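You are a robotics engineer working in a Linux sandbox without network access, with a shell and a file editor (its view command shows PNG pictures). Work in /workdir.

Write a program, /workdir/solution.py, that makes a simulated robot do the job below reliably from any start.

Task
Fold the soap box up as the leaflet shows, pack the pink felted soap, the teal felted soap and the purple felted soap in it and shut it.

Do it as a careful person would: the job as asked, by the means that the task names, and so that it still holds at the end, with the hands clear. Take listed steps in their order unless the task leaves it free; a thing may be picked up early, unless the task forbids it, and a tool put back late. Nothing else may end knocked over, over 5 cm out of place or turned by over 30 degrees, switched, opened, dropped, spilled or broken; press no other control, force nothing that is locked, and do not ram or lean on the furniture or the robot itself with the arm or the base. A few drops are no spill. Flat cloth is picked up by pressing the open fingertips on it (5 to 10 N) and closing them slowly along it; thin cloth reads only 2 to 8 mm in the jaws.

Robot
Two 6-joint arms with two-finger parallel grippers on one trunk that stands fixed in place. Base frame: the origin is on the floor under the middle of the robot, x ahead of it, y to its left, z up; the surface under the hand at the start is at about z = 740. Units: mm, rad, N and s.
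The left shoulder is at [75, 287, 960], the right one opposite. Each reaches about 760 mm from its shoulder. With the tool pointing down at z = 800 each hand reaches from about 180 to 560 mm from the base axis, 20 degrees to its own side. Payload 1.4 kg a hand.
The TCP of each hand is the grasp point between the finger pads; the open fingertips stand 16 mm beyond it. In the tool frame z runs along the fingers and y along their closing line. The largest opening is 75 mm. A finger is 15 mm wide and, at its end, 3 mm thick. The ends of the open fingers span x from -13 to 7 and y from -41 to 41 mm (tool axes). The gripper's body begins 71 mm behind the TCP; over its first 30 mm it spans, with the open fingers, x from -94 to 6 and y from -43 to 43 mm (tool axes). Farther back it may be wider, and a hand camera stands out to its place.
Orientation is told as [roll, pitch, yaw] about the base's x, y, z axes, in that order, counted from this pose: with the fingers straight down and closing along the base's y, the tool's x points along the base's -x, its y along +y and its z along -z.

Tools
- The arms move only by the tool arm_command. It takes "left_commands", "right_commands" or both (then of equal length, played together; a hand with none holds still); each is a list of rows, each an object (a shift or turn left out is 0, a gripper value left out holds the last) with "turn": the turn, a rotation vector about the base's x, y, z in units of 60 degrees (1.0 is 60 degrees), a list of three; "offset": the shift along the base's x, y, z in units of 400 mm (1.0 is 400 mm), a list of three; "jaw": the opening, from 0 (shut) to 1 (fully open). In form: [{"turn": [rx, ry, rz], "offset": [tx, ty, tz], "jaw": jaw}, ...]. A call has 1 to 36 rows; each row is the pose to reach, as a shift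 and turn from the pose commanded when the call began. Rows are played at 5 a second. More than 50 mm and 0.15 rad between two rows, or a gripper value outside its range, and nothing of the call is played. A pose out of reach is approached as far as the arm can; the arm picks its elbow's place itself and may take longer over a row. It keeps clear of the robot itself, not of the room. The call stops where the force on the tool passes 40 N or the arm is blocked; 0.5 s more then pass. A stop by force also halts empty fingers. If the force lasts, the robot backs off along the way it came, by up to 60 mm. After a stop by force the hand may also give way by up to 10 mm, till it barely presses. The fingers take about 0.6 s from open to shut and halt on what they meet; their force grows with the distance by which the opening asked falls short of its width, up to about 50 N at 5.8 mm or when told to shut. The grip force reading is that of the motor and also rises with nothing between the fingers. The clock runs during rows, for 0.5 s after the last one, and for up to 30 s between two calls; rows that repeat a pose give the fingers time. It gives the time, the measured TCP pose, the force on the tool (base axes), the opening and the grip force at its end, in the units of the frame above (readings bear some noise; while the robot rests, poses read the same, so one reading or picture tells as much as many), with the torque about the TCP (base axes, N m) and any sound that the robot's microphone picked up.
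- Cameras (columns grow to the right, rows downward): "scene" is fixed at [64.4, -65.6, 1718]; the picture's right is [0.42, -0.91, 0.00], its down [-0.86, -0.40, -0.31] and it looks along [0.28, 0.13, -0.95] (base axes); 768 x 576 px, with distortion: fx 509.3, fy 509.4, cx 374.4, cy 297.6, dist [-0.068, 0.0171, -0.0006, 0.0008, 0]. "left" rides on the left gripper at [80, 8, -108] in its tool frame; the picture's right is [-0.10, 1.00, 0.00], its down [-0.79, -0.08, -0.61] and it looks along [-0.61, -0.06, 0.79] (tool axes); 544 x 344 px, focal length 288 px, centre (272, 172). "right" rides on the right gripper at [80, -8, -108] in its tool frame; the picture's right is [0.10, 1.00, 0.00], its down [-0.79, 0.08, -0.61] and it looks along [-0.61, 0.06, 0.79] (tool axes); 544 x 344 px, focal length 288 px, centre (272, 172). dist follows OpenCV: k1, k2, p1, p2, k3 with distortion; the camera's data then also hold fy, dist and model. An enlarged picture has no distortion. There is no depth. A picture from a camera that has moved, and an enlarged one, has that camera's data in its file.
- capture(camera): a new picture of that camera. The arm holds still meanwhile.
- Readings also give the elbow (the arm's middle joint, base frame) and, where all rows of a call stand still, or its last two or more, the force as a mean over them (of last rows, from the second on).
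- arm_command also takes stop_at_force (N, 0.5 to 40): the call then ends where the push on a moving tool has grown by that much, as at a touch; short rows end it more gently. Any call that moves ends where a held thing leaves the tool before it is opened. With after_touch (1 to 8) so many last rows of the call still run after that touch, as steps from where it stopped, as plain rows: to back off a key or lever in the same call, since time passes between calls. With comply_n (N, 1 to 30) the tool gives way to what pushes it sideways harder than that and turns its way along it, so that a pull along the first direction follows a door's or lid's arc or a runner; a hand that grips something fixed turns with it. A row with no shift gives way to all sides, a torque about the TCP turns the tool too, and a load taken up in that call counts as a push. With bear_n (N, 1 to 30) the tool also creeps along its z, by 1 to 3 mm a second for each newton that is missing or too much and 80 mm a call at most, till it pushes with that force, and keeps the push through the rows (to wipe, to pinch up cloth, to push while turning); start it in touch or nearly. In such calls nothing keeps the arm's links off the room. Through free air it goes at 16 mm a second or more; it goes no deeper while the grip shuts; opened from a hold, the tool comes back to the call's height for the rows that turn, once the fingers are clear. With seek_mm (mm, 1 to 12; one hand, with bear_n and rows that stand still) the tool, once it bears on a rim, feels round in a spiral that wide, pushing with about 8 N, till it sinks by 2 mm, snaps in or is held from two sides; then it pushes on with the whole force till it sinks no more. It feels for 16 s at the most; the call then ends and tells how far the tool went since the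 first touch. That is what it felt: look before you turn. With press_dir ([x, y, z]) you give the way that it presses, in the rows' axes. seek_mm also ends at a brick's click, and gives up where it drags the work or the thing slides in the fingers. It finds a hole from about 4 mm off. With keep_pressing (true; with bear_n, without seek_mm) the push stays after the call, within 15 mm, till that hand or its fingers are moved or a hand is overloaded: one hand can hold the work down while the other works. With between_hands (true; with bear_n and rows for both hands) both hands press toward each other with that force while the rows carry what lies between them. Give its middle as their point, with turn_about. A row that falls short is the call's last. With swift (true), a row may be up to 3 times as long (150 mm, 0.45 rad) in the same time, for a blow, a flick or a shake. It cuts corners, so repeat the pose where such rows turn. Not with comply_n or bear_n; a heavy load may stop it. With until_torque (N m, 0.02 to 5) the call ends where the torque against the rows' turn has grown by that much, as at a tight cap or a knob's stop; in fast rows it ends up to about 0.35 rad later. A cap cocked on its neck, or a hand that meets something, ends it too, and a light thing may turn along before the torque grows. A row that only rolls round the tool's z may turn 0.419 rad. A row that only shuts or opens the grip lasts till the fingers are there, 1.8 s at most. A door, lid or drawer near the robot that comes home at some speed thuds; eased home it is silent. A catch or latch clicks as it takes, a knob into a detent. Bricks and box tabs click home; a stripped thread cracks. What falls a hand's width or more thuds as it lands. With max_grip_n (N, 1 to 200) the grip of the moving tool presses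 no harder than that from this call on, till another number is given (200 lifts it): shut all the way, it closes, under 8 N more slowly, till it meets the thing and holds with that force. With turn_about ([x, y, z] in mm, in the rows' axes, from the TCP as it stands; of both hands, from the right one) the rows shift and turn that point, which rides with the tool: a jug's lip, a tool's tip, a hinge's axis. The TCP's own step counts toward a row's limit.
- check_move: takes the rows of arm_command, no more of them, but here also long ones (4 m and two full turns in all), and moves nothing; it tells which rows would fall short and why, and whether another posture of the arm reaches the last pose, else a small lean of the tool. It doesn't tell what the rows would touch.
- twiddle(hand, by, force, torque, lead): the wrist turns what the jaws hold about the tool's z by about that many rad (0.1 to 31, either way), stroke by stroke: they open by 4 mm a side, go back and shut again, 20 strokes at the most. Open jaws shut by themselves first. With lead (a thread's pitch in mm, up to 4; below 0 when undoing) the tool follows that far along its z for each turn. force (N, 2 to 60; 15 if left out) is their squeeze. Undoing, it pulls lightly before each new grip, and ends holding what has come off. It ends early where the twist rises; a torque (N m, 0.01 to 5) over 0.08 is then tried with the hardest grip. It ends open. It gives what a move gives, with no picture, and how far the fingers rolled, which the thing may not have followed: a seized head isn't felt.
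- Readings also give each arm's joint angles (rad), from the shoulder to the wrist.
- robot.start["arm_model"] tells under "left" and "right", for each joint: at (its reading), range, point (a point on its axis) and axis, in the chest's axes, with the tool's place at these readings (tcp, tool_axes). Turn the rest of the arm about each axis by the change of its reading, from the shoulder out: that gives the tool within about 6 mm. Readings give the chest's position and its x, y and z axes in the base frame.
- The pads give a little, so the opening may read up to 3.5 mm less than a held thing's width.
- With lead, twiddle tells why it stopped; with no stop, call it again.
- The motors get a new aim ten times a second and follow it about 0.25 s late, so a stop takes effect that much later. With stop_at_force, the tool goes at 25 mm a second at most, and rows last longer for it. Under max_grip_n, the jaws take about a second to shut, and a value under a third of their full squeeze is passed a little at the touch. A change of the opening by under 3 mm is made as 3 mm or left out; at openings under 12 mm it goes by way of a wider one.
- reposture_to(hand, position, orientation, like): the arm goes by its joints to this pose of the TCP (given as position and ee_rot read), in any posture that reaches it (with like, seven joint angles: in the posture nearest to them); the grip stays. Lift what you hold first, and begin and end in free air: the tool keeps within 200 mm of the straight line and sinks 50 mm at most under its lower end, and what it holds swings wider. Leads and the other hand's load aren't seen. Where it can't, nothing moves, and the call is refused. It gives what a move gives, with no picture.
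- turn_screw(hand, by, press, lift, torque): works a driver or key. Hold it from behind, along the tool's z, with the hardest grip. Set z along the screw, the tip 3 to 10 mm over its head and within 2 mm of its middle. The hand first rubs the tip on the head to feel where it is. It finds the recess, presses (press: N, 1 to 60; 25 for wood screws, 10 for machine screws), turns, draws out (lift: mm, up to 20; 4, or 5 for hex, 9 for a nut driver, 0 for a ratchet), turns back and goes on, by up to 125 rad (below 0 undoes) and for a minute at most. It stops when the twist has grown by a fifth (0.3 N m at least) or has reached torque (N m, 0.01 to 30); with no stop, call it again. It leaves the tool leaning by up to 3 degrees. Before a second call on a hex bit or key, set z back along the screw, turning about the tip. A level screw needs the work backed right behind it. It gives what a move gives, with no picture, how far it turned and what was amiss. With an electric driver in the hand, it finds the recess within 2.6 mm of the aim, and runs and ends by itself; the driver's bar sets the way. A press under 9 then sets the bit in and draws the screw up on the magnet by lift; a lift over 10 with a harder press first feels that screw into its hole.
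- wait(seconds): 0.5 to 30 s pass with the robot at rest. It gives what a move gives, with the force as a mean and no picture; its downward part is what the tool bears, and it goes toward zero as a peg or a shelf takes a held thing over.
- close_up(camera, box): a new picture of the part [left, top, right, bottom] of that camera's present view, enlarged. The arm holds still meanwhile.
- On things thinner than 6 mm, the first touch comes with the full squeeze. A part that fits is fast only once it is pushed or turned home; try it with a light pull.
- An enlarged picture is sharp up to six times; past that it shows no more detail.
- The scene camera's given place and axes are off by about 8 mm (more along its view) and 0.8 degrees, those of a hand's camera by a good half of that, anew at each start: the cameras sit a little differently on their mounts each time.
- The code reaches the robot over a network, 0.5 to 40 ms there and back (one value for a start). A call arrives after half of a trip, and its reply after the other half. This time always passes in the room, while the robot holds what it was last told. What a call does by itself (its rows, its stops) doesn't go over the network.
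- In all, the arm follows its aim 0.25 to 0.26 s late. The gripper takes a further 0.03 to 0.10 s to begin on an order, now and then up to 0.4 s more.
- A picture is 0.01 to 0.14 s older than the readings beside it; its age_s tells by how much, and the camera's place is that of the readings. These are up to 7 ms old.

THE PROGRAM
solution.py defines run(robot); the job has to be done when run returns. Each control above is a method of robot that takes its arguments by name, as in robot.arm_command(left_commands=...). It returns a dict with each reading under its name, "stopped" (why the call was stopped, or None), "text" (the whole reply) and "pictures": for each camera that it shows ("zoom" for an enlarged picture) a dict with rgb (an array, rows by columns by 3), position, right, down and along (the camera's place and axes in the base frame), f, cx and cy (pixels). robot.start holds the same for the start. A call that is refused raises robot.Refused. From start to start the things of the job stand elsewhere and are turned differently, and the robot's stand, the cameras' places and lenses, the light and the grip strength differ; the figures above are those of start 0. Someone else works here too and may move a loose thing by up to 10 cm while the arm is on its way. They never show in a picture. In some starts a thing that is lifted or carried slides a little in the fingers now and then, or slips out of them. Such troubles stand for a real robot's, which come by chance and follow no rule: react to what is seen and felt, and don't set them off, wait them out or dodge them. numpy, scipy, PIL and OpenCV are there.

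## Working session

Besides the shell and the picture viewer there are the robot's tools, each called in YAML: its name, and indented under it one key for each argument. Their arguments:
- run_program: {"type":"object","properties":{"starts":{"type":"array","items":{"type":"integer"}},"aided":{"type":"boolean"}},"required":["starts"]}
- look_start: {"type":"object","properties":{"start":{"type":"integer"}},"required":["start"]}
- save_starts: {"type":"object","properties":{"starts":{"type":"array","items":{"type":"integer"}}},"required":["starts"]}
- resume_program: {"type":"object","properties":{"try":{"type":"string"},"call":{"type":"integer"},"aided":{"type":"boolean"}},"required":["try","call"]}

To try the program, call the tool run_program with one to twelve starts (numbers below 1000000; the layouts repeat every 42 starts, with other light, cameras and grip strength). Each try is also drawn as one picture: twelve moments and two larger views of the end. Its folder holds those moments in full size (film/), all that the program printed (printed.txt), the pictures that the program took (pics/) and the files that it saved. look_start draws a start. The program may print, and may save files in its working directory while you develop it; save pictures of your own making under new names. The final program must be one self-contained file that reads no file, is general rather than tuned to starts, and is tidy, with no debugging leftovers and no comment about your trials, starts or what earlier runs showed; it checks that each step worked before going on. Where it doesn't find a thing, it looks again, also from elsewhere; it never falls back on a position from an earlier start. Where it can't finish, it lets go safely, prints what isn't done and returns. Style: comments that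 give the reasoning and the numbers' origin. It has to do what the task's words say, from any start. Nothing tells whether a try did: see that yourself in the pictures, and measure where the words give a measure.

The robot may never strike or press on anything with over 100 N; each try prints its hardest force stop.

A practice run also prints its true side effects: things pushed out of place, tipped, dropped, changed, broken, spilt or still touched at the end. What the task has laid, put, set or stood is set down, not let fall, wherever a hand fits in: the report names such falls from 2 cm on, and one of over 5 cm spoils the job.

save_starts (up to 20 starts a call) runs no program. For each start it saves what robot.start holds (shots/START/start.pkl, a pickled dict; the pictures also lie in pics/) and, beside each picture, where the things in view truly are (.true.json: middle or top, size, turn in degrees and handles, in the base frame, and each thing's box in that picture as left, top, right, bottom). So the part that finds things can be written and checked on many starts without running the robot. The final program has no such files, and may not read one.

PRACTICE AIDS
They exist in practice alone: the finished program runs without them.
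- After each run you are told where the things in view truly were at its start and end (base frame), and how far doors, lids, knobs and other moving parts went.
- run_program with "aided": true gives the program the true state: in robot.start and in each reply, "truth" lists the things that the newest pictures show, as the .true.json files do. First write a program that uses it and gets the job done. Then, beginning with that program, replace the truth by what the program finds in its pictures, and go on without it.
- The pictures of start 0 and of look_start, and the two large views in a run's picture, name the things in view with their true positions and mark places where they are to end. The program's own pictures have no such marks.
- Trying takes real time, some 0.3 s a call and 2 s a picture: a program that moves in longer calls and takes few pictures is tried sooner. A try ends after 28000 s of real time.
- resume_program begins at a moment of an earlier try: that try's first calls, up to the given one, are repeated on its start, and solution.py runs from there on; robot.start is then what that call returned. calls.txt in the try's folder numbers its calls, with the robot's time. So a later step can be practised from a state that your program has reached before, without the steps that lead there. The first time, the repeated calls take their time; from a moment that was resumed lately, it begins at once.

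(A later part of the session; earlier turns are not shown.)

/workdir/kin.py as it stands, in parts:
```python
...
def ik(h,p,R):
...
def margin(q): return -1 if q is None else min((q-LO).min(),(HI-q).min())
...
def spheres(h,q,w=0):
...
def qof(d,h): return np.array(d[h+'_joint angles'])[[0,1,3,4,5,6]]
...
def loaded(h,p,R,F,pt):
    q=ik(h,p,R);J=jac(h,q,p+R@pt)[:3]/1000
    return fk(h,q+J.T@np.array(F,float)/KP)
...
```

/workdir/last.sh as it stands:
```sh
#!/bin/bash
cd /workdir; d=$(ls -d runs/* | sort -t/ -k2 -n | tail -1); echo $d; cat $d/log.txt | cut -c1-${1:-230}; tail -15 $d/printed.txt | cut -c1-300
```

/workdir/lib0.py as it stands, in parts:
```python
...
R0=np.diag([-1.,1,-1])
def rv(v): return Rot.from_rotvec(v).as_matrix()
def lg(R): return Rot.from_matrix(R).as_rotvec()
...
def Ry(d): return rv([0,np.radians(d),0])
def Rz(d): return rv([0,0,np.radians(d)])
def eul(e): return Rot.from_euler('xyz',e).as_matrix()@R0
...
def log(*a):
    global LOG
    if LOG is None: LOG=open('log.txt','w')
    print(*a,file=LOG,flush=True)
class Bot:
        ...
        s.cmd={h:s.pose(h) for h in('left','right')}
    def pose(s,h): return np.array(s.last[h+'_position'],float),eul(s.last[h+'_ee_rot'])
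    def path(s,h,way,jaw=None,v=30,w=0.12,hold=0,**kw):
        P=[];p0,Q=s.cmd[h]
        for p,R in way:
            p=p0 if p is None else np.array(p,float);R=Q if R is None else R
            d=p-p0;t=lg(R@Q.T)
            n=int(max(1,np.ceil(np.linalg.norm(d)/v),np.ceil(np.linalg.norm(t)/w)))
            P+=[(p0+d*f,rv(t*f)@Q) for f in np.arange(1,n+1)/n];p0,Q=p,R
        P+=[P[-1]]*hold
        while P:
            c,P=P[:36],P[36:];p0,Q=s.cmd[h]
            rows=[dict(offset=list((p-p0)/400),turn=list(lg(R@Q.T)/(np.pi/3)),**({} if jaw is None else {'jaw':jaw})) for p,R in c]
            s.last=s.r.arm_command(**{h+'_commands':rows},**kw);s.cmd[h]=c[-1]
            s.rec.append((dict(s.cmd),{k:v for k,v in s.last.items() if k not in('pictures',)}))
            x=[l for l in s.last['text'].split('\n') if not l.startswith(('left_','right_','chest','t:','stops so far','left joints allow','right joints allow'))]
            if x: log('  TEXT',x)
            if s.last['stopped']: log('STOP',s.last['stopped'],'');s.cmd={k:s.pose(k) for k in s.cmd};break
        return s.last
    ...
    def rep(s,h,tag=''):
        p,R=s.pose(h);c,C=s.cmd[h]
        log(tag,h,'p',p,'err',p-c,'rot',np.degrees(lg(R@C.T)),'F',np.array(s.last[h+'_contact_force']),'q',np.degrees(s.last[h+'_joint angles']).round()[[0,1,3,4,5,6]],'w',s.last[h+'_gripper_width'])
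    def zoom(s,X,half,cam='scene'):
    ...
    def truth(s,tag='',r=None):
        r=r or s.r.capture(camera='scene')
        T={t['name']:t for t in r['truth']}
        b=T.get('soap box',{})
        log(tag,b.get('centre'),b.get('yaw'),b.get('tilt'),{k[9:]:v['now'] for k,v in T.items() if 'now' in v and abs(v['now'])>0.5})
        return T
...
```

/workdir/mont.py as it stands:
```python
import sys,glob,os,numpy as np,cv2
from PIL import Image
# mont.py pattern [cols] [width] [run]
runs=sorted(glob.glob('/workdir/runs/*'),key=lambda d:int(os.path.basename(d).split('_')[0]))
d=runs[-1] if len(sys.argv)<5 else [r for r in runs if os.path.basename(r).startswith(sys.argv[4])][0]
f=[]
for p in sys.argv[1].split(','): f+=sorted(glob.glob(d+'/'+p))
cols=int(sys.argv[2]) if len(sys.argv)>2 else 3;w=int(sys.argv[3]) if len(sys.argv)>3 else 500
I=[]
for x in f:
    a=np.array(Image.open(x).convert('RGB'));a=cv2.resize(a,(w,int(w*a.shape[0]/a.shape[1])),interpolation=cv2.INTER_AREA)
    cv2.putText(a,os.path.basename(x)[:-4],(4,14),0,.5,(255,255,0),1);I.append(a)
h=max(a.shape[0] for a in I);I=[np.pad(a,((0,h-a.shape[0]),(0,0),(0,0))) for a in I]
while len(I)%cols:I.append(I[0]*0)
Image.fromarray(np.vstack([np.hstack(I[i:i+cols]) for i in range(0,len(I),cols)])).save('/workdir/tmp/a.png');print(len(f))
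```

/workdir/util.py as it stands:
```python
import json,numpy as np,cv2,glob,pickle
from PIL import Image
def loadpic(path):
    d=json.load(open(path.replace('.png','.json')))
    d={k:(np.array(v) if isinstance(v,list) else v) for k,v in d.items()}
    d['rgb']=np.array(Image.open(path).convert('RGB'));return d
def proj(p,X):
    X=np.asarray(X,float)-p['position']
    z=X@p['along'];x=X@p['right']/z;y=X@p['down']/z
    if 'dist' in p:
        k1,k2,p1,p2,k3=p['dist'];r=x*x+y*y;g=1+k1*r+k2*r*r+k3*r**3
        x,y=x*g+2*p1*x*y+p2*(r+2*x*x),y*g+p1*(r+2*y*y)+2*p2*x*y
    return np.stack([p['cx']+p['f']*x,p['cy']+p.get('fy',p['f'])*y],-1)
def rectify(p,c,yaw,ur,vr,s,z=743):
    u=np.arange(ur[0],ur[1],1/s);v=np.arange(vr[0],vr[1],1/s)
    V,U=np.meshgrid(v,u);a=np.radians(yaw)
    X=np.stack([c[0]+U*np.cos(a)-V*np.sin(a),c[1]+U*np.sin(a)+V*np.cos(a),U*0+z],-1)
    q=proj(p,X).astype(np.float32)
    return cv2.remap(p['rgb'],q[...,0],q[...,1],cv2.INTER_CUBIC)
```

View /workdir/tmp/a.png

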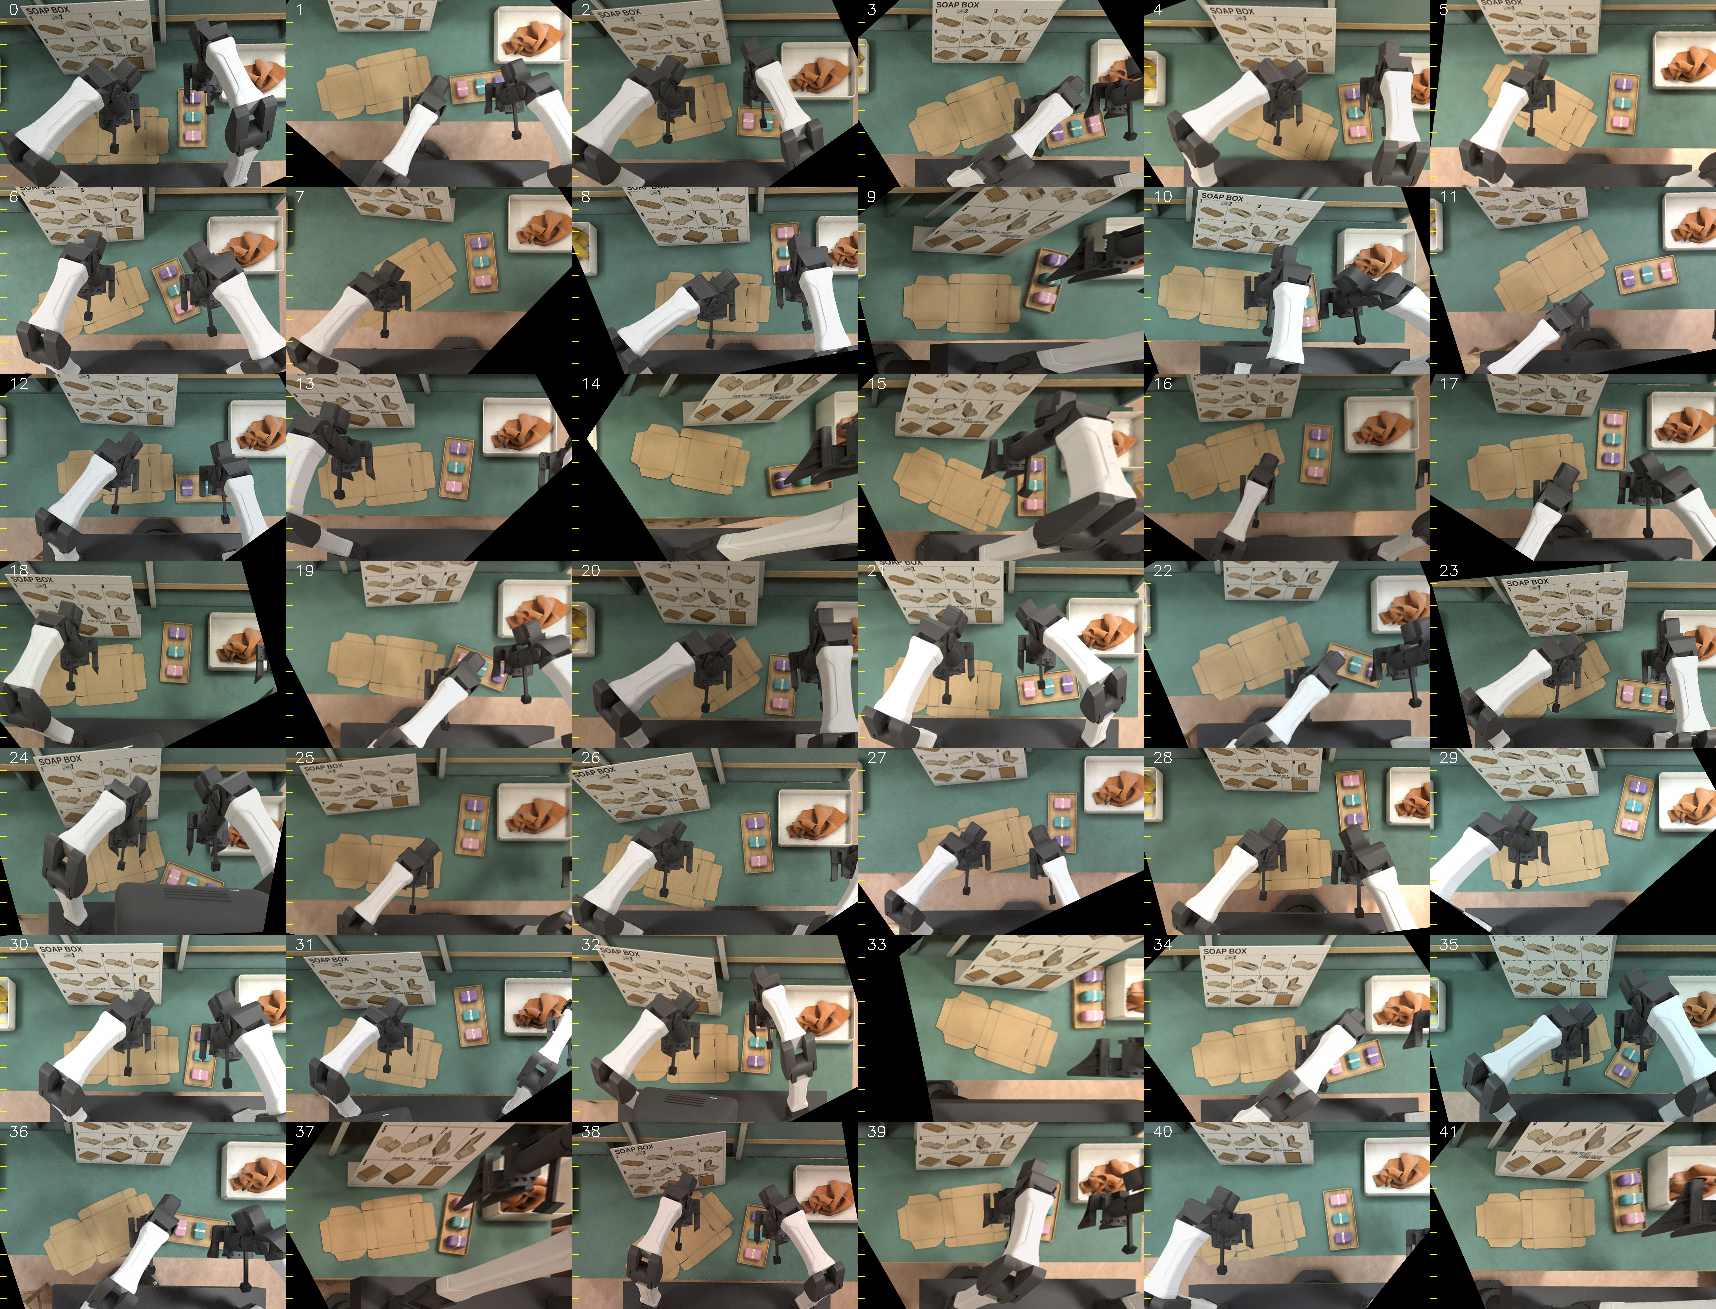

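```bash
cd /workdir; cat > lib1.py <<'E'
import numpy as np, cv2, pickle
from lib0 import rv,lg,Rx,Ry,Rz,R0,eul,log,Rot
from kin import *
H=('left','right')
A=lambda *x:np.array(x,float)
def unit(x): x=np.array(x,float);return x/np.linalg.norm(x)
def ori(z,y):
    z=unit(z);y=unit(np.array(y)-z*(z@y));return np.c_[np.cross(y,z),y,z]
def sph(h,p,R,w):
    q=ik(h,p,R);return None if q is None else spheres(h,q,w)
class Bot:
    def __init__(s,robot):
        s.r=robot;s.last=robot.start;s.rec=[];s.n=0
        s.cmd={h:s.pose(h) for h in H};s.jaw={h:s.last[h+'_gripper_width'] for h in H}
        s.off={h:np.zeros(3) for h in H}
    def box(s,c,yaw): s.c=A(c[0],c[1],740);s.B=Rz(yaw)
    def pose(s,h): return np.array(s.last[h+'_position'],float),eul(s.last[h+'_ee_rot'])
    def P(s,h,X,R,pt=(0,0,16),F=(0,0,0)):
        R=s.B@R;pt=np.array(pt,float);p=s.c+s.B@(np.array(X)-s.off[h])-R@pt
        if ik(h,p,R) is None: raise RuntimeError(f'unreachable {h} {X}')
        return loaded(h,p,R,s.B@F,pt)
    def tip(s,h,pt=(0,0,16)):
        p,R=s.pose(h);return s.B.T@(p+R@pt-s.c)+s.off[h]
    def width(s,h): return s.last[h+'_gripper_width']
    def move(s,v=30,w=.12,hold=0,jaw=None,**kw):
        way={h:kw.pop(h) for h in H if h in kw};jaw=jaw or {}
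        way={h:(x if isinstance(x,list) else [x]) for h,x in way.items()}
        for h in jaw: way.setdefault(h,[s.cmd[h]])
        m=max(map(len,way.values()));cur={h:s.cmd[h] for h in way};P=[]
        for i in range(m):
            nx={h:way[h][min(i,len(way[h])-1)] for h in way}
            d={h:(nx[h][0]-cur[h][0],lg(nx[h][1]@cur[h][1].T)) for h in way}
            n=int(np.ceil(max([1]+[np.linalg.norm(a)/v for a,b in d.values()]+[np.linalg.norm(b)/w for a,b in d.values()])))
            P+=[{h:(cur[h][0]+d[h][0]*f,rv(d[h][1]*f)@cur[h][1]) for h in way} for f in np.arange(1,n+1)/n];cur=nx
        P+=[P[-1]]*hold;s.jaw.update(jaw)
        while P:
            c,P=P[:36],P[36:]
            rows={h+'_commands':[dict(offset=list((x[h][0]-s.cmd[h][0])/400),turn=list(lg(x[h][1]@s.cmd[h][1].T)/(np.pi/3)),**({'jaw':jaw[h]/75} if h in jaw else {})) for x in c] for h in way}
            s.last=s.r.arm_command(**rows,**kw);s.cmd.update(c[-1]);s.n+=1
            s.rec.append((dict(s.cmd),{k:v for k,v in s.last.items() if k!='pictures'}))
            x=[l for l in s.last['text'].split('\n') if not l.startswith(('left_','right_','chest','t:','stops so far','left joints allow','right joints allow'))]
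            if x: log('  TEXT',x)
            if s.last['stopped']: log('STOP',s.last['stopped']);s.cmd={k:s.pose(k) for k in s.cmd};break
        return s.last
    def sync(s,h,pR):
        p,R=pR
        s.last=s.r.reposture_to(hand=h,position=[float(x) for x in p],orientation=[float(x) for x in Rot.from_matrix(R@R0).as_euler('xyz')]);s.cmd[h]=(np.array(p,float),R)
    def gap(s): return gap(*[spheres(h,qof(s.last,h),s.width(h)) for h in H])
    def zoom(s,X,half):
        p=s.r.start['pictures']['scene'];d=s.c+s.B@X-p['position'];z=d@p['along']
        x,y=p['cx']+p['f']*(d@p['right'])/z,p['cy']+p['f']*(d@p['down'])/z;h=half*p['f']/z
        return s.r.close_up(camera='scene',box=[int(x-h*4/3),int(y-h),int(x+h*4/3),int(y+h)])
    def truth(s,tag='',cam='scene'):
        r=s.r.capture(camera=cam)
        T={t['name']:t for t in r['truth']};b=T.get('soap box',{})
        log(tag,b.get('centre'),b.get('yaw'),b.get('tilt'),{k[9:]:v['now'] for k,v in T.items() if 'now' in v and abs(v['now'])>0.5})
        return T
    def save(s): pickle.dump(s.rec,open('rec.pkl','wb'))
E
cat > p1.py <<'E'
from lib1 import *
import itertools
class F: start=pickle.load(open('shots/14/start.pkl','rb'))
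b=Bot(F);b.box([487,94],-12)
def lifter(h,a,t,v,sg=1):
    a=np.radians(a);R=Ry(-t)@Rz(-90*sg)@R0
    return b.P(h,[-86.5-47*np.cos(a),v,47*np.sin(a)],R,[0,-38*sg,16])
for v in(0,20):
  L=[sph('left',*lifter('left',a,t,v),75) for a,t in[(0,5),(30,10),(60,10),(90,5)]]
  res=[]
  for u,az,el,ro in itertools.product((20,40,60),range(30,150,15),(25,35,45,55),range(-180,180,30)):
    z=[np.sin(np.radians(el))*np.cos(np.radians(az)),np.sin(np.radians(el))*np.sin(np.radians(az)),-np.cos(np.radians(el))]
    R=ori(z,Rz(ro)@[0,1,0])
    try:p=b.P('right',[u,v,3],R)
    except RuntimeError:continue
    q=ik('right',*p)
    if margin(q)<.1:continue
    S=spheres('right',q,0)
    res.append((round(min(gap(S,l) for l in L)),u,az,el,ro,round((S[:-9,2]-S[:-9,3]).min()-740),round(margin(q),2)))
  for u in(20,40,60):
    for el in (25,35,45,55): print(v,sorted([r for r in res if r[1]==u and r[3]==el])[::-1][:3])
E
python3 p1.py | sed 's/np.float64//g'
```

```text
0 [(-24, 20, 105, 25, -60, 22, (0.2)), (-34, 20, 90, 25, -30, 33, (0.68)), (-36, 20, 90, 25, -60, 24, (0.16))]
0 [(-15, 20, 105, 35, -60, 3, (0.18)), (-32, 20, 90, 35, 0, 42, (0.78)), (-34, 20, 75, 35, -30, 29, (0.63))]
0 [(-6, 20, 105, 45, 30, 36, (0.33)), (-9, 20, 105, 45, -60, -16, (0.12)), (-16, 20, 90, 45, 0, 31, (0.86))]
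0 [(15, 20, 105, 55, 30, 22, (0.68)), (1, 20, 90, 55, 0, 15, (0.85)), (-1, 20, 105, 55, 0, -10, (0.64))]
0 [(-21, 40, 90, 25, -60, 24, (0.18)), (-28, 40, 90, 25, -30, 33, (0.25)), (-35, 40, 75, 25, -30, 41, (0.7))]
0 [(-1, 40, 105, 35, -60, 3, (0.21)), (-18, 40, 90, 35, -60, 5, (0.12)), (-27, 40, 75, 35, -30, 29, (0.66))]
0 [(3, 40, 105, 45, -60, -16, (0.15)), (-15, 40, 90, 45, 30, 33, (0.8)), (-15, 40, 90, 45, 0, 31, (0.78))]
0 [(30, 40, 105, 55, 30, 22, (0.3)), (8, 40, 105, 55, 60, -8, (0.69)), (3, 40, 105, 55, 0, -10, (0.44))]
0 [(-9, 60, 90, 25, -60, 24, (0.21)), (-21, 60, 75, 25, -60, 27, (0.18)), (-35, 60, 75, 25, -30, 41, (0.42))]
0 [(-6, 60, 90, 35, -60, 5, (0.15)), (-21, 60, 75, 35, -60, 10, (0.11)), (-24, 60, 60, 35, -60, 17, (0.11))]
0 [(20, 60, 105, 45, -60, -16, (0.18)), (-1, 60, 90, 45, 30, 33, (0.65)), (-5, 60, 90, 45, 0, 31, (0.68))]
0 [(13, 60, 90, 55, 30, 2, (0.79)), (13, 60, 75, 55, 0, 22, (0.9)), (10, 60, 105, 55, 90, -15, (0.64))]
20 [(-22, 20, 105, 25, -60, 22, (0.17)), (-34, 20, 90, 25, -30, 33, (0.37)), (-35, 20, 90, 25, -60, 24, (0.13))]
20 [(-15, 20, 105, 35, -60, 3, (0.15)), (-32, 20, 90, 35, 0, 42, (0.61)), (-34, 20, 75, 35, -30, 29, (0.61))]
20 [(-16, 20, 90, 45, 0, 31, (0.8)), (-22, 20, 90, 45, -30, -1, (0.48)), (-25, 20, 105, 45, -30, -10, (0.52))]
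20 [(16, 20, 105, 55, 30, 22, (0.52)), (1, 20, 90, 55, 0, 15, (0.82)), (-1, 20, 105, 55, 0, -10, (0.56))]
20 [(-19, 40, 90, 25, -60, 24, (0.15)), (-32, 40, 75, 25, -30, 41, (0.46)), (-36, 40, 75, 25, -60, 27, (0.13))]
20 [(-1, 40, 105, 35, -60, 3, (0.17)), (-27, 40, 75, 35, -30, 29, (0.63)), (-32, 40, 90, 35, -30, 17, (0.61))]
20 [(3, 40, 105, 45, -60, -16, (0.12)), (-12, 40, 75, 45, 0, 36, (0.88)), (-14, 40, 90, 45, 30, 33, (0.7))]
20 [(8, 40, 105, 55, 60, -8, (0.45)), (6, 40, 90, 55, 30, 2, (0.81)), (5, 40, 75, 55, 0, 22, (0.91))]
20 [(-21, 60, 75, 25, -60, 27, (0.15)), (-37, 60, 60, 25, -30, 50, (0.26)), (-39, 60, 60, 25, -60, 33, (0.15))]
20 [(-6, 60, 90, 35, -60, 5, (0.12)), (-28, 60, 60, 35, -30, 42, (0.7)), (-29, 60, 75, 35, 0, 45, (0.48))]
20 [(2, 60, 90, 45, 30, 33, (0.27)), (-5, 60, 90, 45, 0, 31, (0.45)), (-16, 60, 75, 45, 0, 36, (0.81))]
20 [(16, 60, 90, 55, 30, 2, (0.73)), (13, 60, 75, 55, 0, 22, (0.85)), (12, 60, 105, 55, 90, -15, (0.32))]
```

```bash
cd /workdir; cat runs/015_start14/log.txt | cut -c1-150; cat > e8.py <<'E'
import sys;sys.path.insert(0,'/workdir')
from lib1 import *
def side_zoom(b,X,half,cam='right'):
    p,R=b.pose(cam);s=1 if cam=='left' else -1
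    pos=p+R@A(80,8*s,-108);al=R@A(-.61,-.06*s,.79);ri=R@A(-.1*s,1,0);dn=R@A(-.79,-.08*s,-.61)
    d=b.c+b.B@X-pos;z=d@al;x,y=272+288*(d@ri)/z,172+288*(d@dn)/z;h=half*288/z
    return b.r.close_up(camera=cam,box=[int(x-h*1.58),int(y-h),int(x+h*1.58),int(y+h)])
def run(robot):
    b=Bot(robot);h='left'
    T={t['name']:t for t in robot.start['truth']};b.box(T['soap box']['centre'],T['soap box']['yaw'])
    Rt=lambda t:Ry(-t)@Rz(90)@R0 if 0 else Ry(-t)@Rz(-90)@R0
    V=40
    P=lambda u,z,t,pt,F=(0,0,0),v=V:b.P(h,[u,v,z],Rt(t),pt,F)
    def tilt():
        z=b.B.T@b.pose(h)[1][:,2];return np.degrees(np.arctan2(z[0],-z[2]))
    O=[0,-38,16];I=[0,38,16]
    b.sync('right',b.P('right',[-135,-175,60],ori([0,.5,-.86],[-1,0,0])))
    b.sync(h,P(-136,60,7,O))
    b.move(right=b.P('right',[-135,-175,22],ori([0,.55,-.83],[-1,0,0])));log('gap',b.gap())
    robot.capture(camera='right')
    b.move(left=[P(-136,15,7,O),P(-136,0,7,O,(0,0,-4))],v=5);xo=b.tip(h,O);log(xo,tilt());side_zoom(b,A(-100,V,15),35)
    b.move(left=[P(-136,20,7,O),P(-60,20,-5,I),P(-60,3,-5,I,(0,0,-4))],v=5);xi=b.tip(h,I);log(xi,tilt());side_zoom(b,A(-100,V,15),35)
    t0=np.degrees((xi[2]-xo[2])/76);log('t0',t0);z0=xi[2]
    for Pn,N in((25,15),(30,25)):
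        I=[0,38,16]
        b.move(left=[P(-60,15,t0,I),P(-60,z0,t0+1,I),P(-60,z0,t0+2,I,(0,0,-Pn))],v=5);log(b.tip(h,I),b.tip(h,O),tilt());side_zoom(b,A(-100,V,15),35)
        u,v,z=b.tip(h,I)
        b.move(jaw={h:40},max_grip_n=N,hold=8);w=b.width(h);I=[0,w/2,16];log(w,b.last['left_gripper_force'],b.tip(h,I),tilt());side_zoom(b,A(-100,V,15),35)
        for t in (-1,-4,-7,-10):
            b.move(left=P(u,z,t0+t,I,(0,0,-Pn),v),v=4,w=.02);w=b.width(h);I=[0,w/2,16];log(t,w,b.last['left_gripper_force'],b.tip(h,I),tilt());b.truth(cam='right');side_zoom(b,A(-100,V,15),35)
        b.move(left=P(u,z+30,t0,I),jaw={h:75},hold=3);b.truth('open',cam='right')
    b.save()
E
cp e8.py solution.py
```

```text
[-134.8   -2.5    1.3] 6.934186379329425
[-61.4  -2.2   5.2] -5.327322930477847
t0 2.947479680120021
[-65.6  -0.4   3.4] [-141.6   -0.4    0. ] 2.5784096183684344
69.0 [-66.9  -0.5   3.5] [-135.8   -0.6   -0.2] 3.0940779738075337
 [487.0, 94.0, 741.0] -12.0 0 {}
-4 44.6 [-71.8  -0.5   3.2] [-116.4   -0.6    3. ] 0.28610718052906436
 [485.0, 94.0, 741.0] -13.0 0 {'left side': 0.7}
-8 41.2 [-70.3  -0.3   2.3] [-111.4   -0.3    5.9] -4.983806665615944
 [485.0, 94.0, 741.0] -13.0 0 {'left side': 0.7}
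-13 41.2 [-70.   -0.2   1.7] [-110.4   -0.2    9.3] -10.599634169527336
 [485.0, 94.0, 741.0] -13.0 0 {'left side': 0.7}
-19 40.9 [-69.8   0.4   1.2] [-109.1    0.4   12.6] -16.21342923389137
 [485.0, 94.0, 741.0] -13.0 0 {'left side': 0.7}
-26 40.6 [-69.6   1.    0.7] [-106.9    1.    16.7] -23.203951377538743
 [485.0, 94.0, 741.0] -13.0 0 {'left side': 0.7}
  TEXT ['stopped in row 5 (left hand): the force on the tool passed its limit at 40 N (the readings are from after the stop); the commanded pose is no
STOP stopped in row 5 (left hand): the force on the tool passed its limit at 40 N (the readings are from after the stop); the commanded pose is now th
-33 38.3 [-51.   -3.6   5.1] [-86.3  -5.5  19.8] -22.534163949547604
 [511.0, 82.0, 742.0] -10.0 0 {'left side': 0.7, 'right back ear': 0.8}
```

run_program:
  starts: [14]
  aided: true

```text
start 14: the program ran to its end; ended at 51 s after 44 calls; force stops 0; side effects: none; picture: runs/016_start14/film.png
truly, at the start (base frame, mm): soap box middle [487.0, 94.0, 741.0], turned -12.0 degrees; pink felted soap middle [407.0, -402.0, 755.0], turned 6.0 degrees; soap box inside top [488.0, 96.0, 743.0], turned -12.0 degrees; teal felted soap middle [398.0, -317.0, 755.0], turned 6.0 degrees; purple felted soap middle [390.0, -232.0, 755.0], turned 6.0 degrees; soap tray middle [398.0, -317.0, 746.0], turned 6.0 degrees; soap box left front ear middle [356.0, 8.0, 741.0], turned to -0.0 degrees (shut 90.0, open 0.0); soap box left side middle [380.0, 118.0, 741.0], turned to 0.0 degrees (shut 90.0, open 0.0); soap box inner wall middle [452.0, -66.0, 741.0], turned to 0.0 degrees (shut 90.0, open 0.0); soap box wall top middle [458.0, -40.0, 741.0], turned to -0.0 degrees (shut 90.0, open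 0.0); soap box left back ear middle [404.0, 225.0, 741.0], turned to 0.0 degrees (shut 90.0, open 0.0); soap box front wall middle [463.0, -14.0, 741.0], turned to -0.0 degrees (shut 90.0, open 0.0); soap box back wall middle [511.0, 202.0, 741.0], turned to -0.0 degrees (shut 90.0, open 0.0); soap box right front ear middle [570.0, -39.0, 741.0], turned to -0.0 degrees (shut 90.0, open 0.0); soap box left lid wing middle [436.0, 329.0, 741.0], turned to 0.0 degrees (shut 90.0, open 0.0); soap box right side middle [595.0, 70.0, 741.0], turned to 0.0 degrees (shut 90.0, open 0.0)
truly, at the end (base frame, mm): soap box middle [486.0, 95.0, 742.0], turned -13.0 degrees; pink felted soap middle [407.0, -402.0, 755.0], turned 6.0 degrees; soap box inside top [487.0, 96.0, 743.0], turned -13.0 degrees; teal felted soap middle [398.0, -317.0, 755.0], turned 6.0 degrees; purple felted soap middle [390.0, -232.0, 755.0], turned 6.0 degrees; soap box left side middle [379.0, 119.0, 742.0], turned to 0.1 degrees (shut 90.0, open 0.0); soap box left back ear middle [403.0, 226.0, 742.0], turned to 1.2 degrees (shut 90.0, open 0.0); soap box left front ear middle [355.0, 9.0, 742.0], turned to 0.4 degrees (shut 90.0, open 0.0); soap box back wall middle [510.0, 202.0, 742.0], turned to 0.0 degrees (shut 90.0, open 0.0); soap box inner wall middle [451.0, -65.0, 742.0], turned to 0.0 degrees (shut 90.0, open 0.0); soap box wall top middle [457.0, -39.0, 742.0], turned to 0.0 degrees (shut 90.0, open 0.0); soap box front wall middle [462.0, -13.0, 742.0], turned to 0.1 degrees (shut 90.0, open 0.0); soap box left lid wing middle [436.0, 330.0, 742.0], turned to 0.0 degrees (shut 90.0, open 0.0); soap box lid middle [533.0, 305.0, 742.0], turned to -0.0 degrees (shut 90.0, open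 0.0); soap box right side middle [594.0, 71.0, 742.0], turned to 0.0 degrees (shut 90.0, open 0.0); soap box right back ear middle [618.0, 178.0, 742.0], turned to 0.0 degrees (shut 90.0, open 0.0)
truly, parts that move: soap box left front ear turns from 90 (shut) to 0 (open) degrees: -0 at the start, -0 to 0.4 on the way, 0.4 at the end; soap box left side turns from 90 (shut) to 0 (open) degrees: 0 at the start, -0.1 to 14.5 on the way, 0.1 at the end; soap box inner wall turns from 90 (shut) to 0 (open) degrees: 0 at the start, 0 to 0 on the way, 0 at the end; soap box wall top turns from 90 (shut) to 0 (open) degrees: -0 at the start, -0 to -0 on the way, 0 at the end; soap box left back ear turns from 90 (shut) to 0 (open) degrees: 0 at the start, 0 to 1.2 on the way, 1.2 at the end; soap box front wall turns from 90 (shut) to 0 (open) degrees: -0 at the start, -0 to 0.1 on the way, 0.1 at the end; soap box back wall turns from 90 (shut) to 0 (open) degrees: -0 at the start, -0 to 0.1 on the way, 0 at the end; soap box right front ear turns from 90 (shut) to 0 (open) degrees: -0 at the start, -0 to -0 on the way, -0 at the end
```

```bash
cd /workdir; ./last.sh; python3 mont.py 'pics/*_zoom.png' 3 560
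```

```text
runs/016_start14
gap 73.56126018078731
[-137.9   37.9    1. ] 6.99197309272531
[-64.9  38.6   5.2] -5.9005906532829036
t0 3.153314715901781
[-67.3  38.5   0.9] [-143.2   38.7   -3.4] 3.2061914519791723
69.3 11.5 [-70.5  38.2   0.6] 3.2063696505425554
-1 69.3 11.1 [-70.2  38.5   0.3] 1.4892516470510018
 [486.0, 95.0, 741.0] -12.0 0 {'left side': 2.6}
-4 69.3 10.2 [-69.3  40.2   0.4] -0.8023607665318876
 [486.0, 95.0, 741.0] -12.0 0 {'left side': 6.2}
-7 68.6 16.4 [-67.8  40.1   1. ] -3.207148485751351
 [486.0, 95.0, 741.0] -12.0 0 {'left side': 10.1}
-10 68.6 13.9 [-66.1  39.9   0.9] -6.012614627887179
 [486.0, 95.0, 741.0] -12.0 0 {'left side': 14.4}
open [485.0, 95.0, 742.0] -12.0 0 {}
[-67.8  36.7  -1.4] [-143.8   38.1   -4.6] 2.3870828112310187
40.9 8.1 [-96.   38.1  -4. ] 0.2737031466433924
-1 39.3 0.0 [-93.2  39.   -4.5] -3.0927155328025098
 [485.0, 95.0, 741.0] -12.0 0 {'left back ear': 1.2}
-4 38.9 0.1 [-92.7  40.1  -4.6] -5.9006479657166
 [485.0, 95.0, 741.0] -12.0 0 {'left back ear': 1.2}
-7 38.9 0.1 [-92.   40.5  -4.7] -8.706316909100435
 [485.0, 95.0, 741.0] -12.0 0 {'left back ear': 1.2}
-10 38.9 0.1 [-90.   40.2  -3.1] -11.001094227425337
 [485.0, 95.0, 741.0] -12.0 0 {'left back ear': 1.2}
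open [486.0, 95.0, 742.0] -13.0 0 {'left back ear': 1.2}
14
```

View /workdir/tmp/a.png

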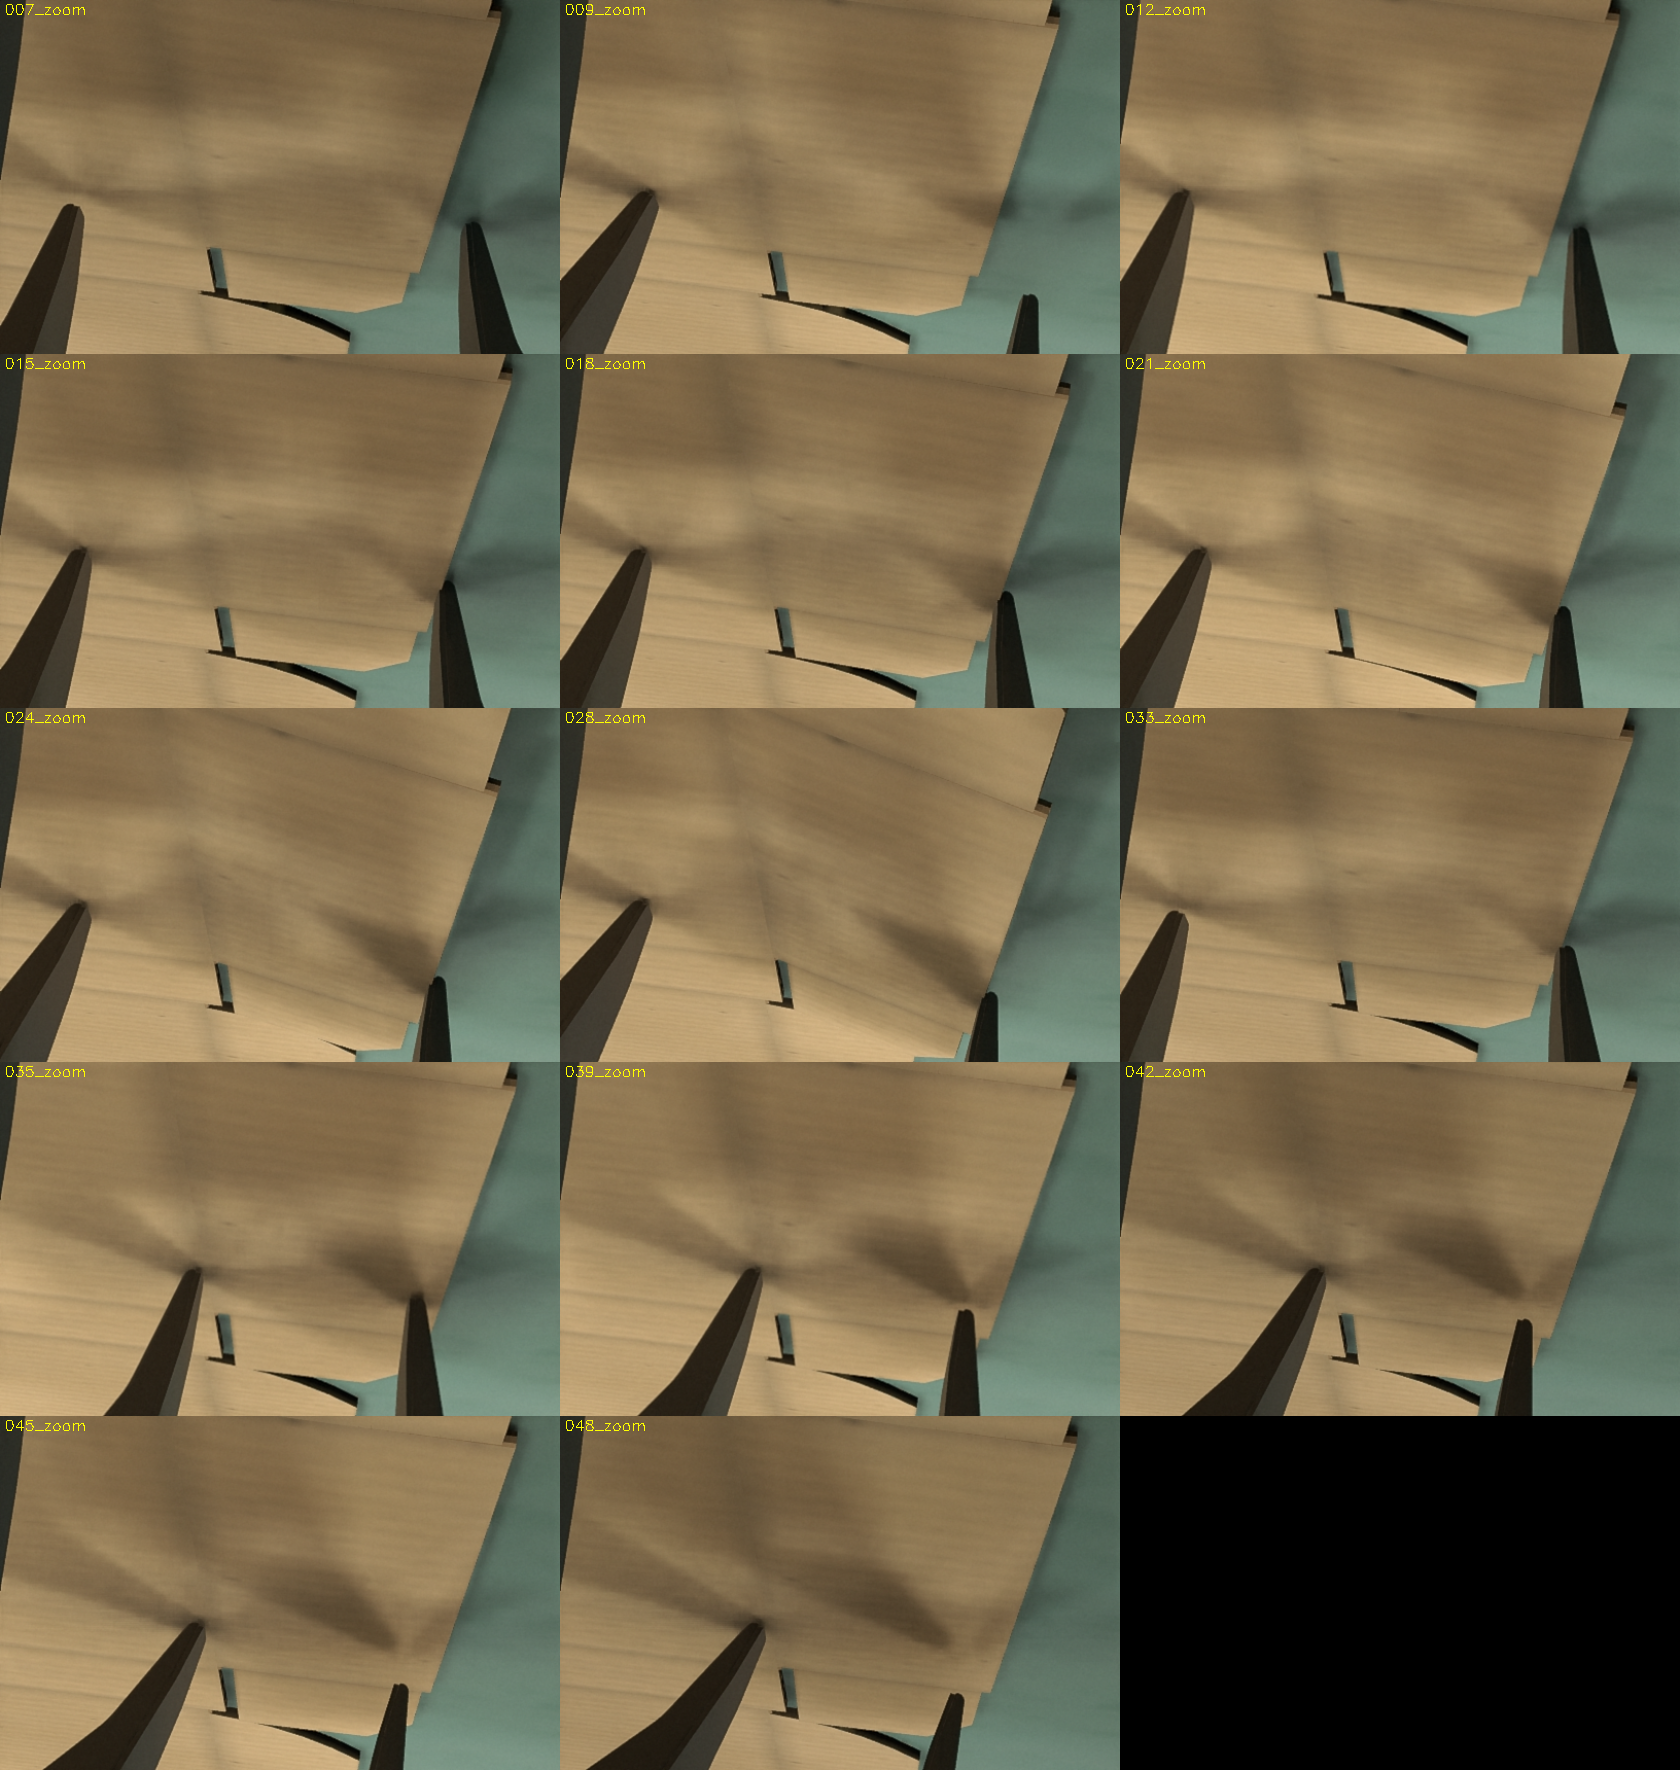

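```bash
cd /workdir
python3 - <<'E'
from util import *
import glob
for r in ('004_start11','005_start11'):
  for f in sorted(glob.glob(f'runs/{r}/pics/*zoom.png')):
    p=loadpic(f);print(f,p['rgb'].shape,round(p['f']),[k for k in p if k not in('rgb',)] if '001' in f else '')
E
cat k2.py | head -30; cat runs/016_start14/calls.txt | head -5; ls runs/016_start14 runs/016_start14/pics | head -30
```

```text
runs/004_start11/pics/001_zoom.png (576, 768, 3) 1619 ['position', 'right', 'down', 'along', 'f', 'cx', 'cy', 'age_s']
runs/004_start11/pics/002_zoom.png (576, 768, 3) 3115 
runs/004_start11/pics/003_zoom.png (576, 768, 3) 3165 
runs/004_start11/pics/004_zoom.png (576, 768, 3) 3133 
runs/004_start11/pics/005_zoom.png (576, 768, 3) 3177 
runs/004_start11/pics/006_zoom.png (576, 768, 3) 1490 
runs/004_start11/pics/007_zoom.png (576, 768, 3) 2255 
runs/004_start11/pics/008_zoom.png (576, 768, 3) 2234 
runs/005_start11/pics/004_zoom.png (576, 768, 3) 2308 
runs/005_start11/pics/006_zoom.png (576, 768, 3) 2308 
runs/005_start11/pics/010_zoom.png (576, 768, 3) 2308 
runs/005_start11/pics/013_zoom.png (576, 768, 3) 2308 
runs/005_start11/pics/015_zoom.png (344, 544, 3) 902 
from kin import *;import pickle
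np.set_printoptions(precision=2,suppress=True,linewidth=200)
for run,h,n in (('006_start12','left',99),('006_start12','right',99),('008_start14','left',13),('008_start14','right',13)):
    rec=pickle.load(open(f'runs/{run}/rec.pkl','rb'))[:n];X=[];Y=[]
    for c,r in rec:
        q=qof(r,h);qc=ik(h,*c[h]);J=jac(h,q);tau=-J.T@np.r_[np.array(r[h+'_contact_force'])/1000,r[h+'_moment']]
        X.append(qc-q);Y.append(tau)
    X=np.array(X);Y=np.array(Y)
    print(run,h,[np.polyfit(X[:,j],Y[:,j],1).round(2).tolist()+[round(np.std(Y[:,j]-np.polyval(np.polyfit(X[:,j],Y[:,j],1),X[:,j])),2)] for j in range(6)])
    if h=='left':
        for x,y in list(zip(X,Y))[(10 if n>50 else 4):]: print(np.degrees(x),y)
1 1.2 s reposture_to
2 2.6 s reposture_to
3 3.7 s arm_command
4 3.7 s capture
5 7.0 s arm_command
runs/016_start14:
calls.txt
film
film.png
log.txt
pics
printed.txt
rec.pkl
solution.py

runs/016_start14/pics:
000_left.json
000_left.png
000_right.json
000_right.png
000_scene.json
000_scene.png
004_right.json
004_right.png
007_zoom.json
007_zoom.png
009_zoom.json
009_zoom.png
012_zoom.json
012_zoom.png
015_zoom.json
015_zoom.png
017_right.json
017_right.png
018_zoom.json
```

```bash
cd /workdir; cat >> lib1.py <<'E'
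def jpath(h,q0,q1,step=.1):
    n=int(max(1,np.ceil(np.abs(q1-q0).max()/step)))
    return [fk(h,q0+(q1-q0)*f) for f in np.arange(1,n+1)/n]
def travel(b,**to):
    way={}
    n=max(int(np.ceil(np.abs(ik(h,*to[h])-ik(h,*b.cmd[h])).max()/.085))+1 for h in to)
    for h in to:
        q0,q1=ik(h,*b.cmd[h]),ik(h,*to[h]);way[h]=[fk(h,q0+(q1-q0)*f) for f in np.arange(1,n+1)/n]
    return b.move(v=48,w=.145,hold=1,**way)
PARK={'left':(A(200,480,1000),Rz(60)@R0),'right':(A(200,-480,1000),Rz(-60)@R0)}
def campose(h,p,R):
    s=1 if h=='left' else -1
    return p+R@A(80,8*s,-108),R@A(-.61,-.06*s,.79)
E
cat > e9.py <<'E'
import sys;sys.path.insert(0,'/workdir')
from lib1 import *
def plan(b,h,n,rng,xmax):
    out=[];q0=ik(h,*PARK[h])
    while len(out)<n:
        el=np.radians(rng.uniform(0,45));az=rng.uniform(0,2*np.pi)
        R=ori([np.sin(el)*np.cos(az),np.sin(el)*np.sin(az),-np.cos(el)],Rz(rng.uniform(-180,180))@[0,1,0])
        o,a=campose(h,np.zeros(3),R)
        if a[2]>-.7: continue
        p=b.c+b.B@A(rng.uniform(-50,50),rng.uniform(-80,120),0)-a*rng.uniform(230,330)-o
        q=ik(h,p,R)
        if margin(q)<.15 or p[2]<815: continue
        S=np.vstack([spheres(h,q0+(q-q0)*f,75) for f in np.linspace(0,1,10)])
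        if (S[:,0]+S[:,3]).max()>xmax or (S[:,2]-S[:,3]).min()<790 or (spheres(h,q,75)[13:,0]).min()<190: continue
        out.append((p,R));q0=q
    return out
def run(robot):
    b=Bot(robot);rng=np.random.default_rng(1);D=[]
    T={t['name']:t for t in robot.start['truth']};b.box(T['soap box']['centre'],T['soap box']['yaw'])
    for h in H: b.sync(h,PARK[h])
    robot.capture(camera='scene')
    for X in((0,70,0),(-70,-120,0),(70,-120,0),(-70,120,0),(70,120,0),(-70,270,0),(70,270,0)): b.zoom(A(*X),250 if X[0]==0 else 80)
    for h in H:
        for i,P in enumerate(plan(b,h,16,rng,b.c[0]+230)):
            travel(b,**{h:P});r=robot.capture(camera=h);D.append((h,qof(r,h),r['pictures'][h]))
            if i==0:
                for w in(75,40,0,75):
                    b.move(jaw={h:w},hold=4);r=robot.capture(camera=h);D.append(('f'+h,r[h+'_gripper_width'],r['pictures'][h]))
                    r=robot.close_up(camera=h,box=[172,108,372,234]);D.append(('z'+h,r[h+'_gripper_width'],r['pictures']['zoom']))
        b.sync(h,PARK[h])
    pickle.dump((T,D),open('cal.pkl','wb'))
E
cp e9.py solution.py; python3 -c "
from lib1 import *
print([np.degrees(ik(h,*PARK[h])) for h in H])"
```

```text
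[array([-53.4,  -0. , 100.1,  79.9,  90. ,   6.6]), array([-53.4,  -0. , 100.1,  79.9,  90. ,   6.6])]
```

run_program:
  starts: [25]
  aided: true

```text
start 25: the program crashed; ended at 6 s after 12 calls; force stops 0; side effects: none; picture: runs/017_start25/film.png
truly, at the start (base frame, mm): soap box middle [388.0, 188.0, 741.0], turned -5.0 degrees; pink felted soap middle [485.0, -131.0, 755.0], turned -97.0 degrees; soap box inside top [388.0, 190.0, 743.0], turned -5.0 degrees; teal felted soap middle [569.0, -140.0, 755.0], turned -97.0 degrees; purple felted soap middle [654.0, -150.0, 755.0], turned -97.0 degrees; soap box left front ear middle [268.0, 87.0, 741.0], turned to -0.0 degrees (shut 90.0, open 0.0); soap box left side middle [278.0, 199.0, 741.0], turned to 0.0 degrees (shut 90.0, open 0.0); soap box front wall middle [377.0, 79.0, 741.0], turned to -0.0 degrees (shut 90.0, open 0.0); soap box wall top middle [375.0, 52.0, 741.0], turned to -0.0 degrees (shut 90.0, open 0.0); soap box inner wall middle [372.0, 26.0, 741.0], turned to 0.0 degrees (shut 90.0, open 0.0); soap box left back ear middle [289.0, 308.0, 741.0], turned to 0.0 degrees (shut 90.0, open 0.0); soap box right front ear middle [487.0, 66.0, 741.0], turned to -0.0 degrees (shut 90.0, open 0.0); soap box back wall middle [398.0, 298.0, 741.0], turned to -0.0 degrees (shut 90.0, open 0.0); soap box right side middle [497.0, 178.0, 741.0], turned to 0.0 degrees (shut 90.0, open 0.0); soap box right back ear middle [508.0, 287.0, 741.0], turned to 0.0 degrees (shut 90.0, open 0.0); soap box left lid wing middle [309.0, 415.0, 741.0], turned to 0.0 degrees (shut 90.0, open 0.0)
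truly, at the end (base frame, mm): soap box middle [388.0, 188.0, 741.0], turned -5.0 degrees; pink felted soap middle [485.0, -131.0, 755.0], turned -97.0 degrees; soap box inside top [388.0, 190.0, 743.0], turned -5.0 degrees; teal felted soap middle [569.0, -140.0, 755.0], turned -97.0 degrees; purple felted soap middle [654.0, -150.0, 755.0], turned -97.0 degrees; soap box left side middle [278.0, 199.0, 741.0], turned to 0.0 degrees (shut 90.0, open 0.0); soap box left back ear middle [289.0, 308.0, 741.0], turned to 0.0 degrees (shut 90.0, open 0.0); soap box left front ear middle [268.0, 87.0, 741.0], turned to -0.0 degrees (shut 90.0, open 0.0); soap box back wall middle [398.0, 298.0, 741.0], turned to -0.0 degrees (shut 90.0, open 0.0); soap box front wall middle [377.0, 79.0, 741.0], turned to -0.0 degrees (shut 90.0, open 0.0); soap box left lid wing middle [309.0, 415.0, 741.0], turned to 0.0 degrees (shut 90.0, open 0.0); soap box wall top middle [375.0, 52.0, 741.0], turned to -0.0 degrees (shut 90.0, open 0.0); soap box lid middle [408.0, 403.0, 741.0], turned to 0.0 degrees (shut 90.0, open 0.0); soap box inner wall middle [372.0, 26.0, 741.0], turned to 0.0 degrees (shut 90.0, open 0.0); soap box right side middle [497.0, 178.0, 741.0], turned to 0.0 degrees (shut 90.0, open 0.0); soap box right back ear middle [508.0, 287.0, 741.0], turned to 0.0 degrees (shut 90.0, open 0.0)
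truly, parts that move: soap box left front ear turns from 90 (shut) to 0 (open) degrees: -0 at the start, -0 to -0 on the way, -0 at the end; soap box left side turns from 90 (shut) to 0 (open) degrees: 0 at the start, 0 to 0 on the way, 0 at the end; soap box front wall turns from 90 (shut) to 0 (open) degrees: -0 at the start, -0 to -0 on the way, -0 at the end; soap box wall top turns from 90 (shut) to 0 (open) degrees: -0 at the start, -0 to -0 on the way, -0 at the end; soap box inner wall turns from 90 (shut) to 0 (open) degrees: 0 at the start, 0 to 0 on the way, 0 at the end; soap box left back ear turns from 90 (shut) to 0 (open) degrees: 0 at the start, 0 to 0 on the way, 0 at the end; soap box right front ear turns from 90 (shut) to 0 (open) degrees: -0 at the start, -0 to -0 on the way, -0 at the end; soap box back wall turns from 90 (shut) to 0 (open) degrees: -0 at the start, -0 to -0 on the way, -0 at the end
Traceback (most recent call last):
  File "solution.py", line 25, in run
    travel(b,**{h:P});r=robot.capture(camera=h);D.append((h,qof(r,h),r['pictures'][h]))
                                                            ~~~^^^^^
  File "/workdir/kin.py", line 49, in qof
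    def qof(d,h): return np.array(d[h+'_joint angles'])[[0,1,3,4,5,6]]
                                  ~^^^^^^^^^^^^^^^^^^^
KeyError: 'left_joint angles'
```

```bash
cd /workdir; ./last.sh; python3 mont.py 'pics/0[0-4]*.png' 5 360
```

```text
runs/017_start25
Traceback (most recent call last):
  File "solution.py", line 25, in run
    travel(b,**{h:P});r=robot.capture(camera=h);D.append((h,qof(r,h),r['pictures'][h]))
                                                            ~~~^^^^^
  File "/workdir/kin.py", line 49, in qof
    def qof(d,h): return np.array(d[h+'_joint angles'])[[0,1,3,4,5,6]]
                                  ~^^^^^^^^^^^^^^^^^^^
KeyError: 'left_joint angles'
12cat: runs/017_start25/log.txt: No such file or directory
```

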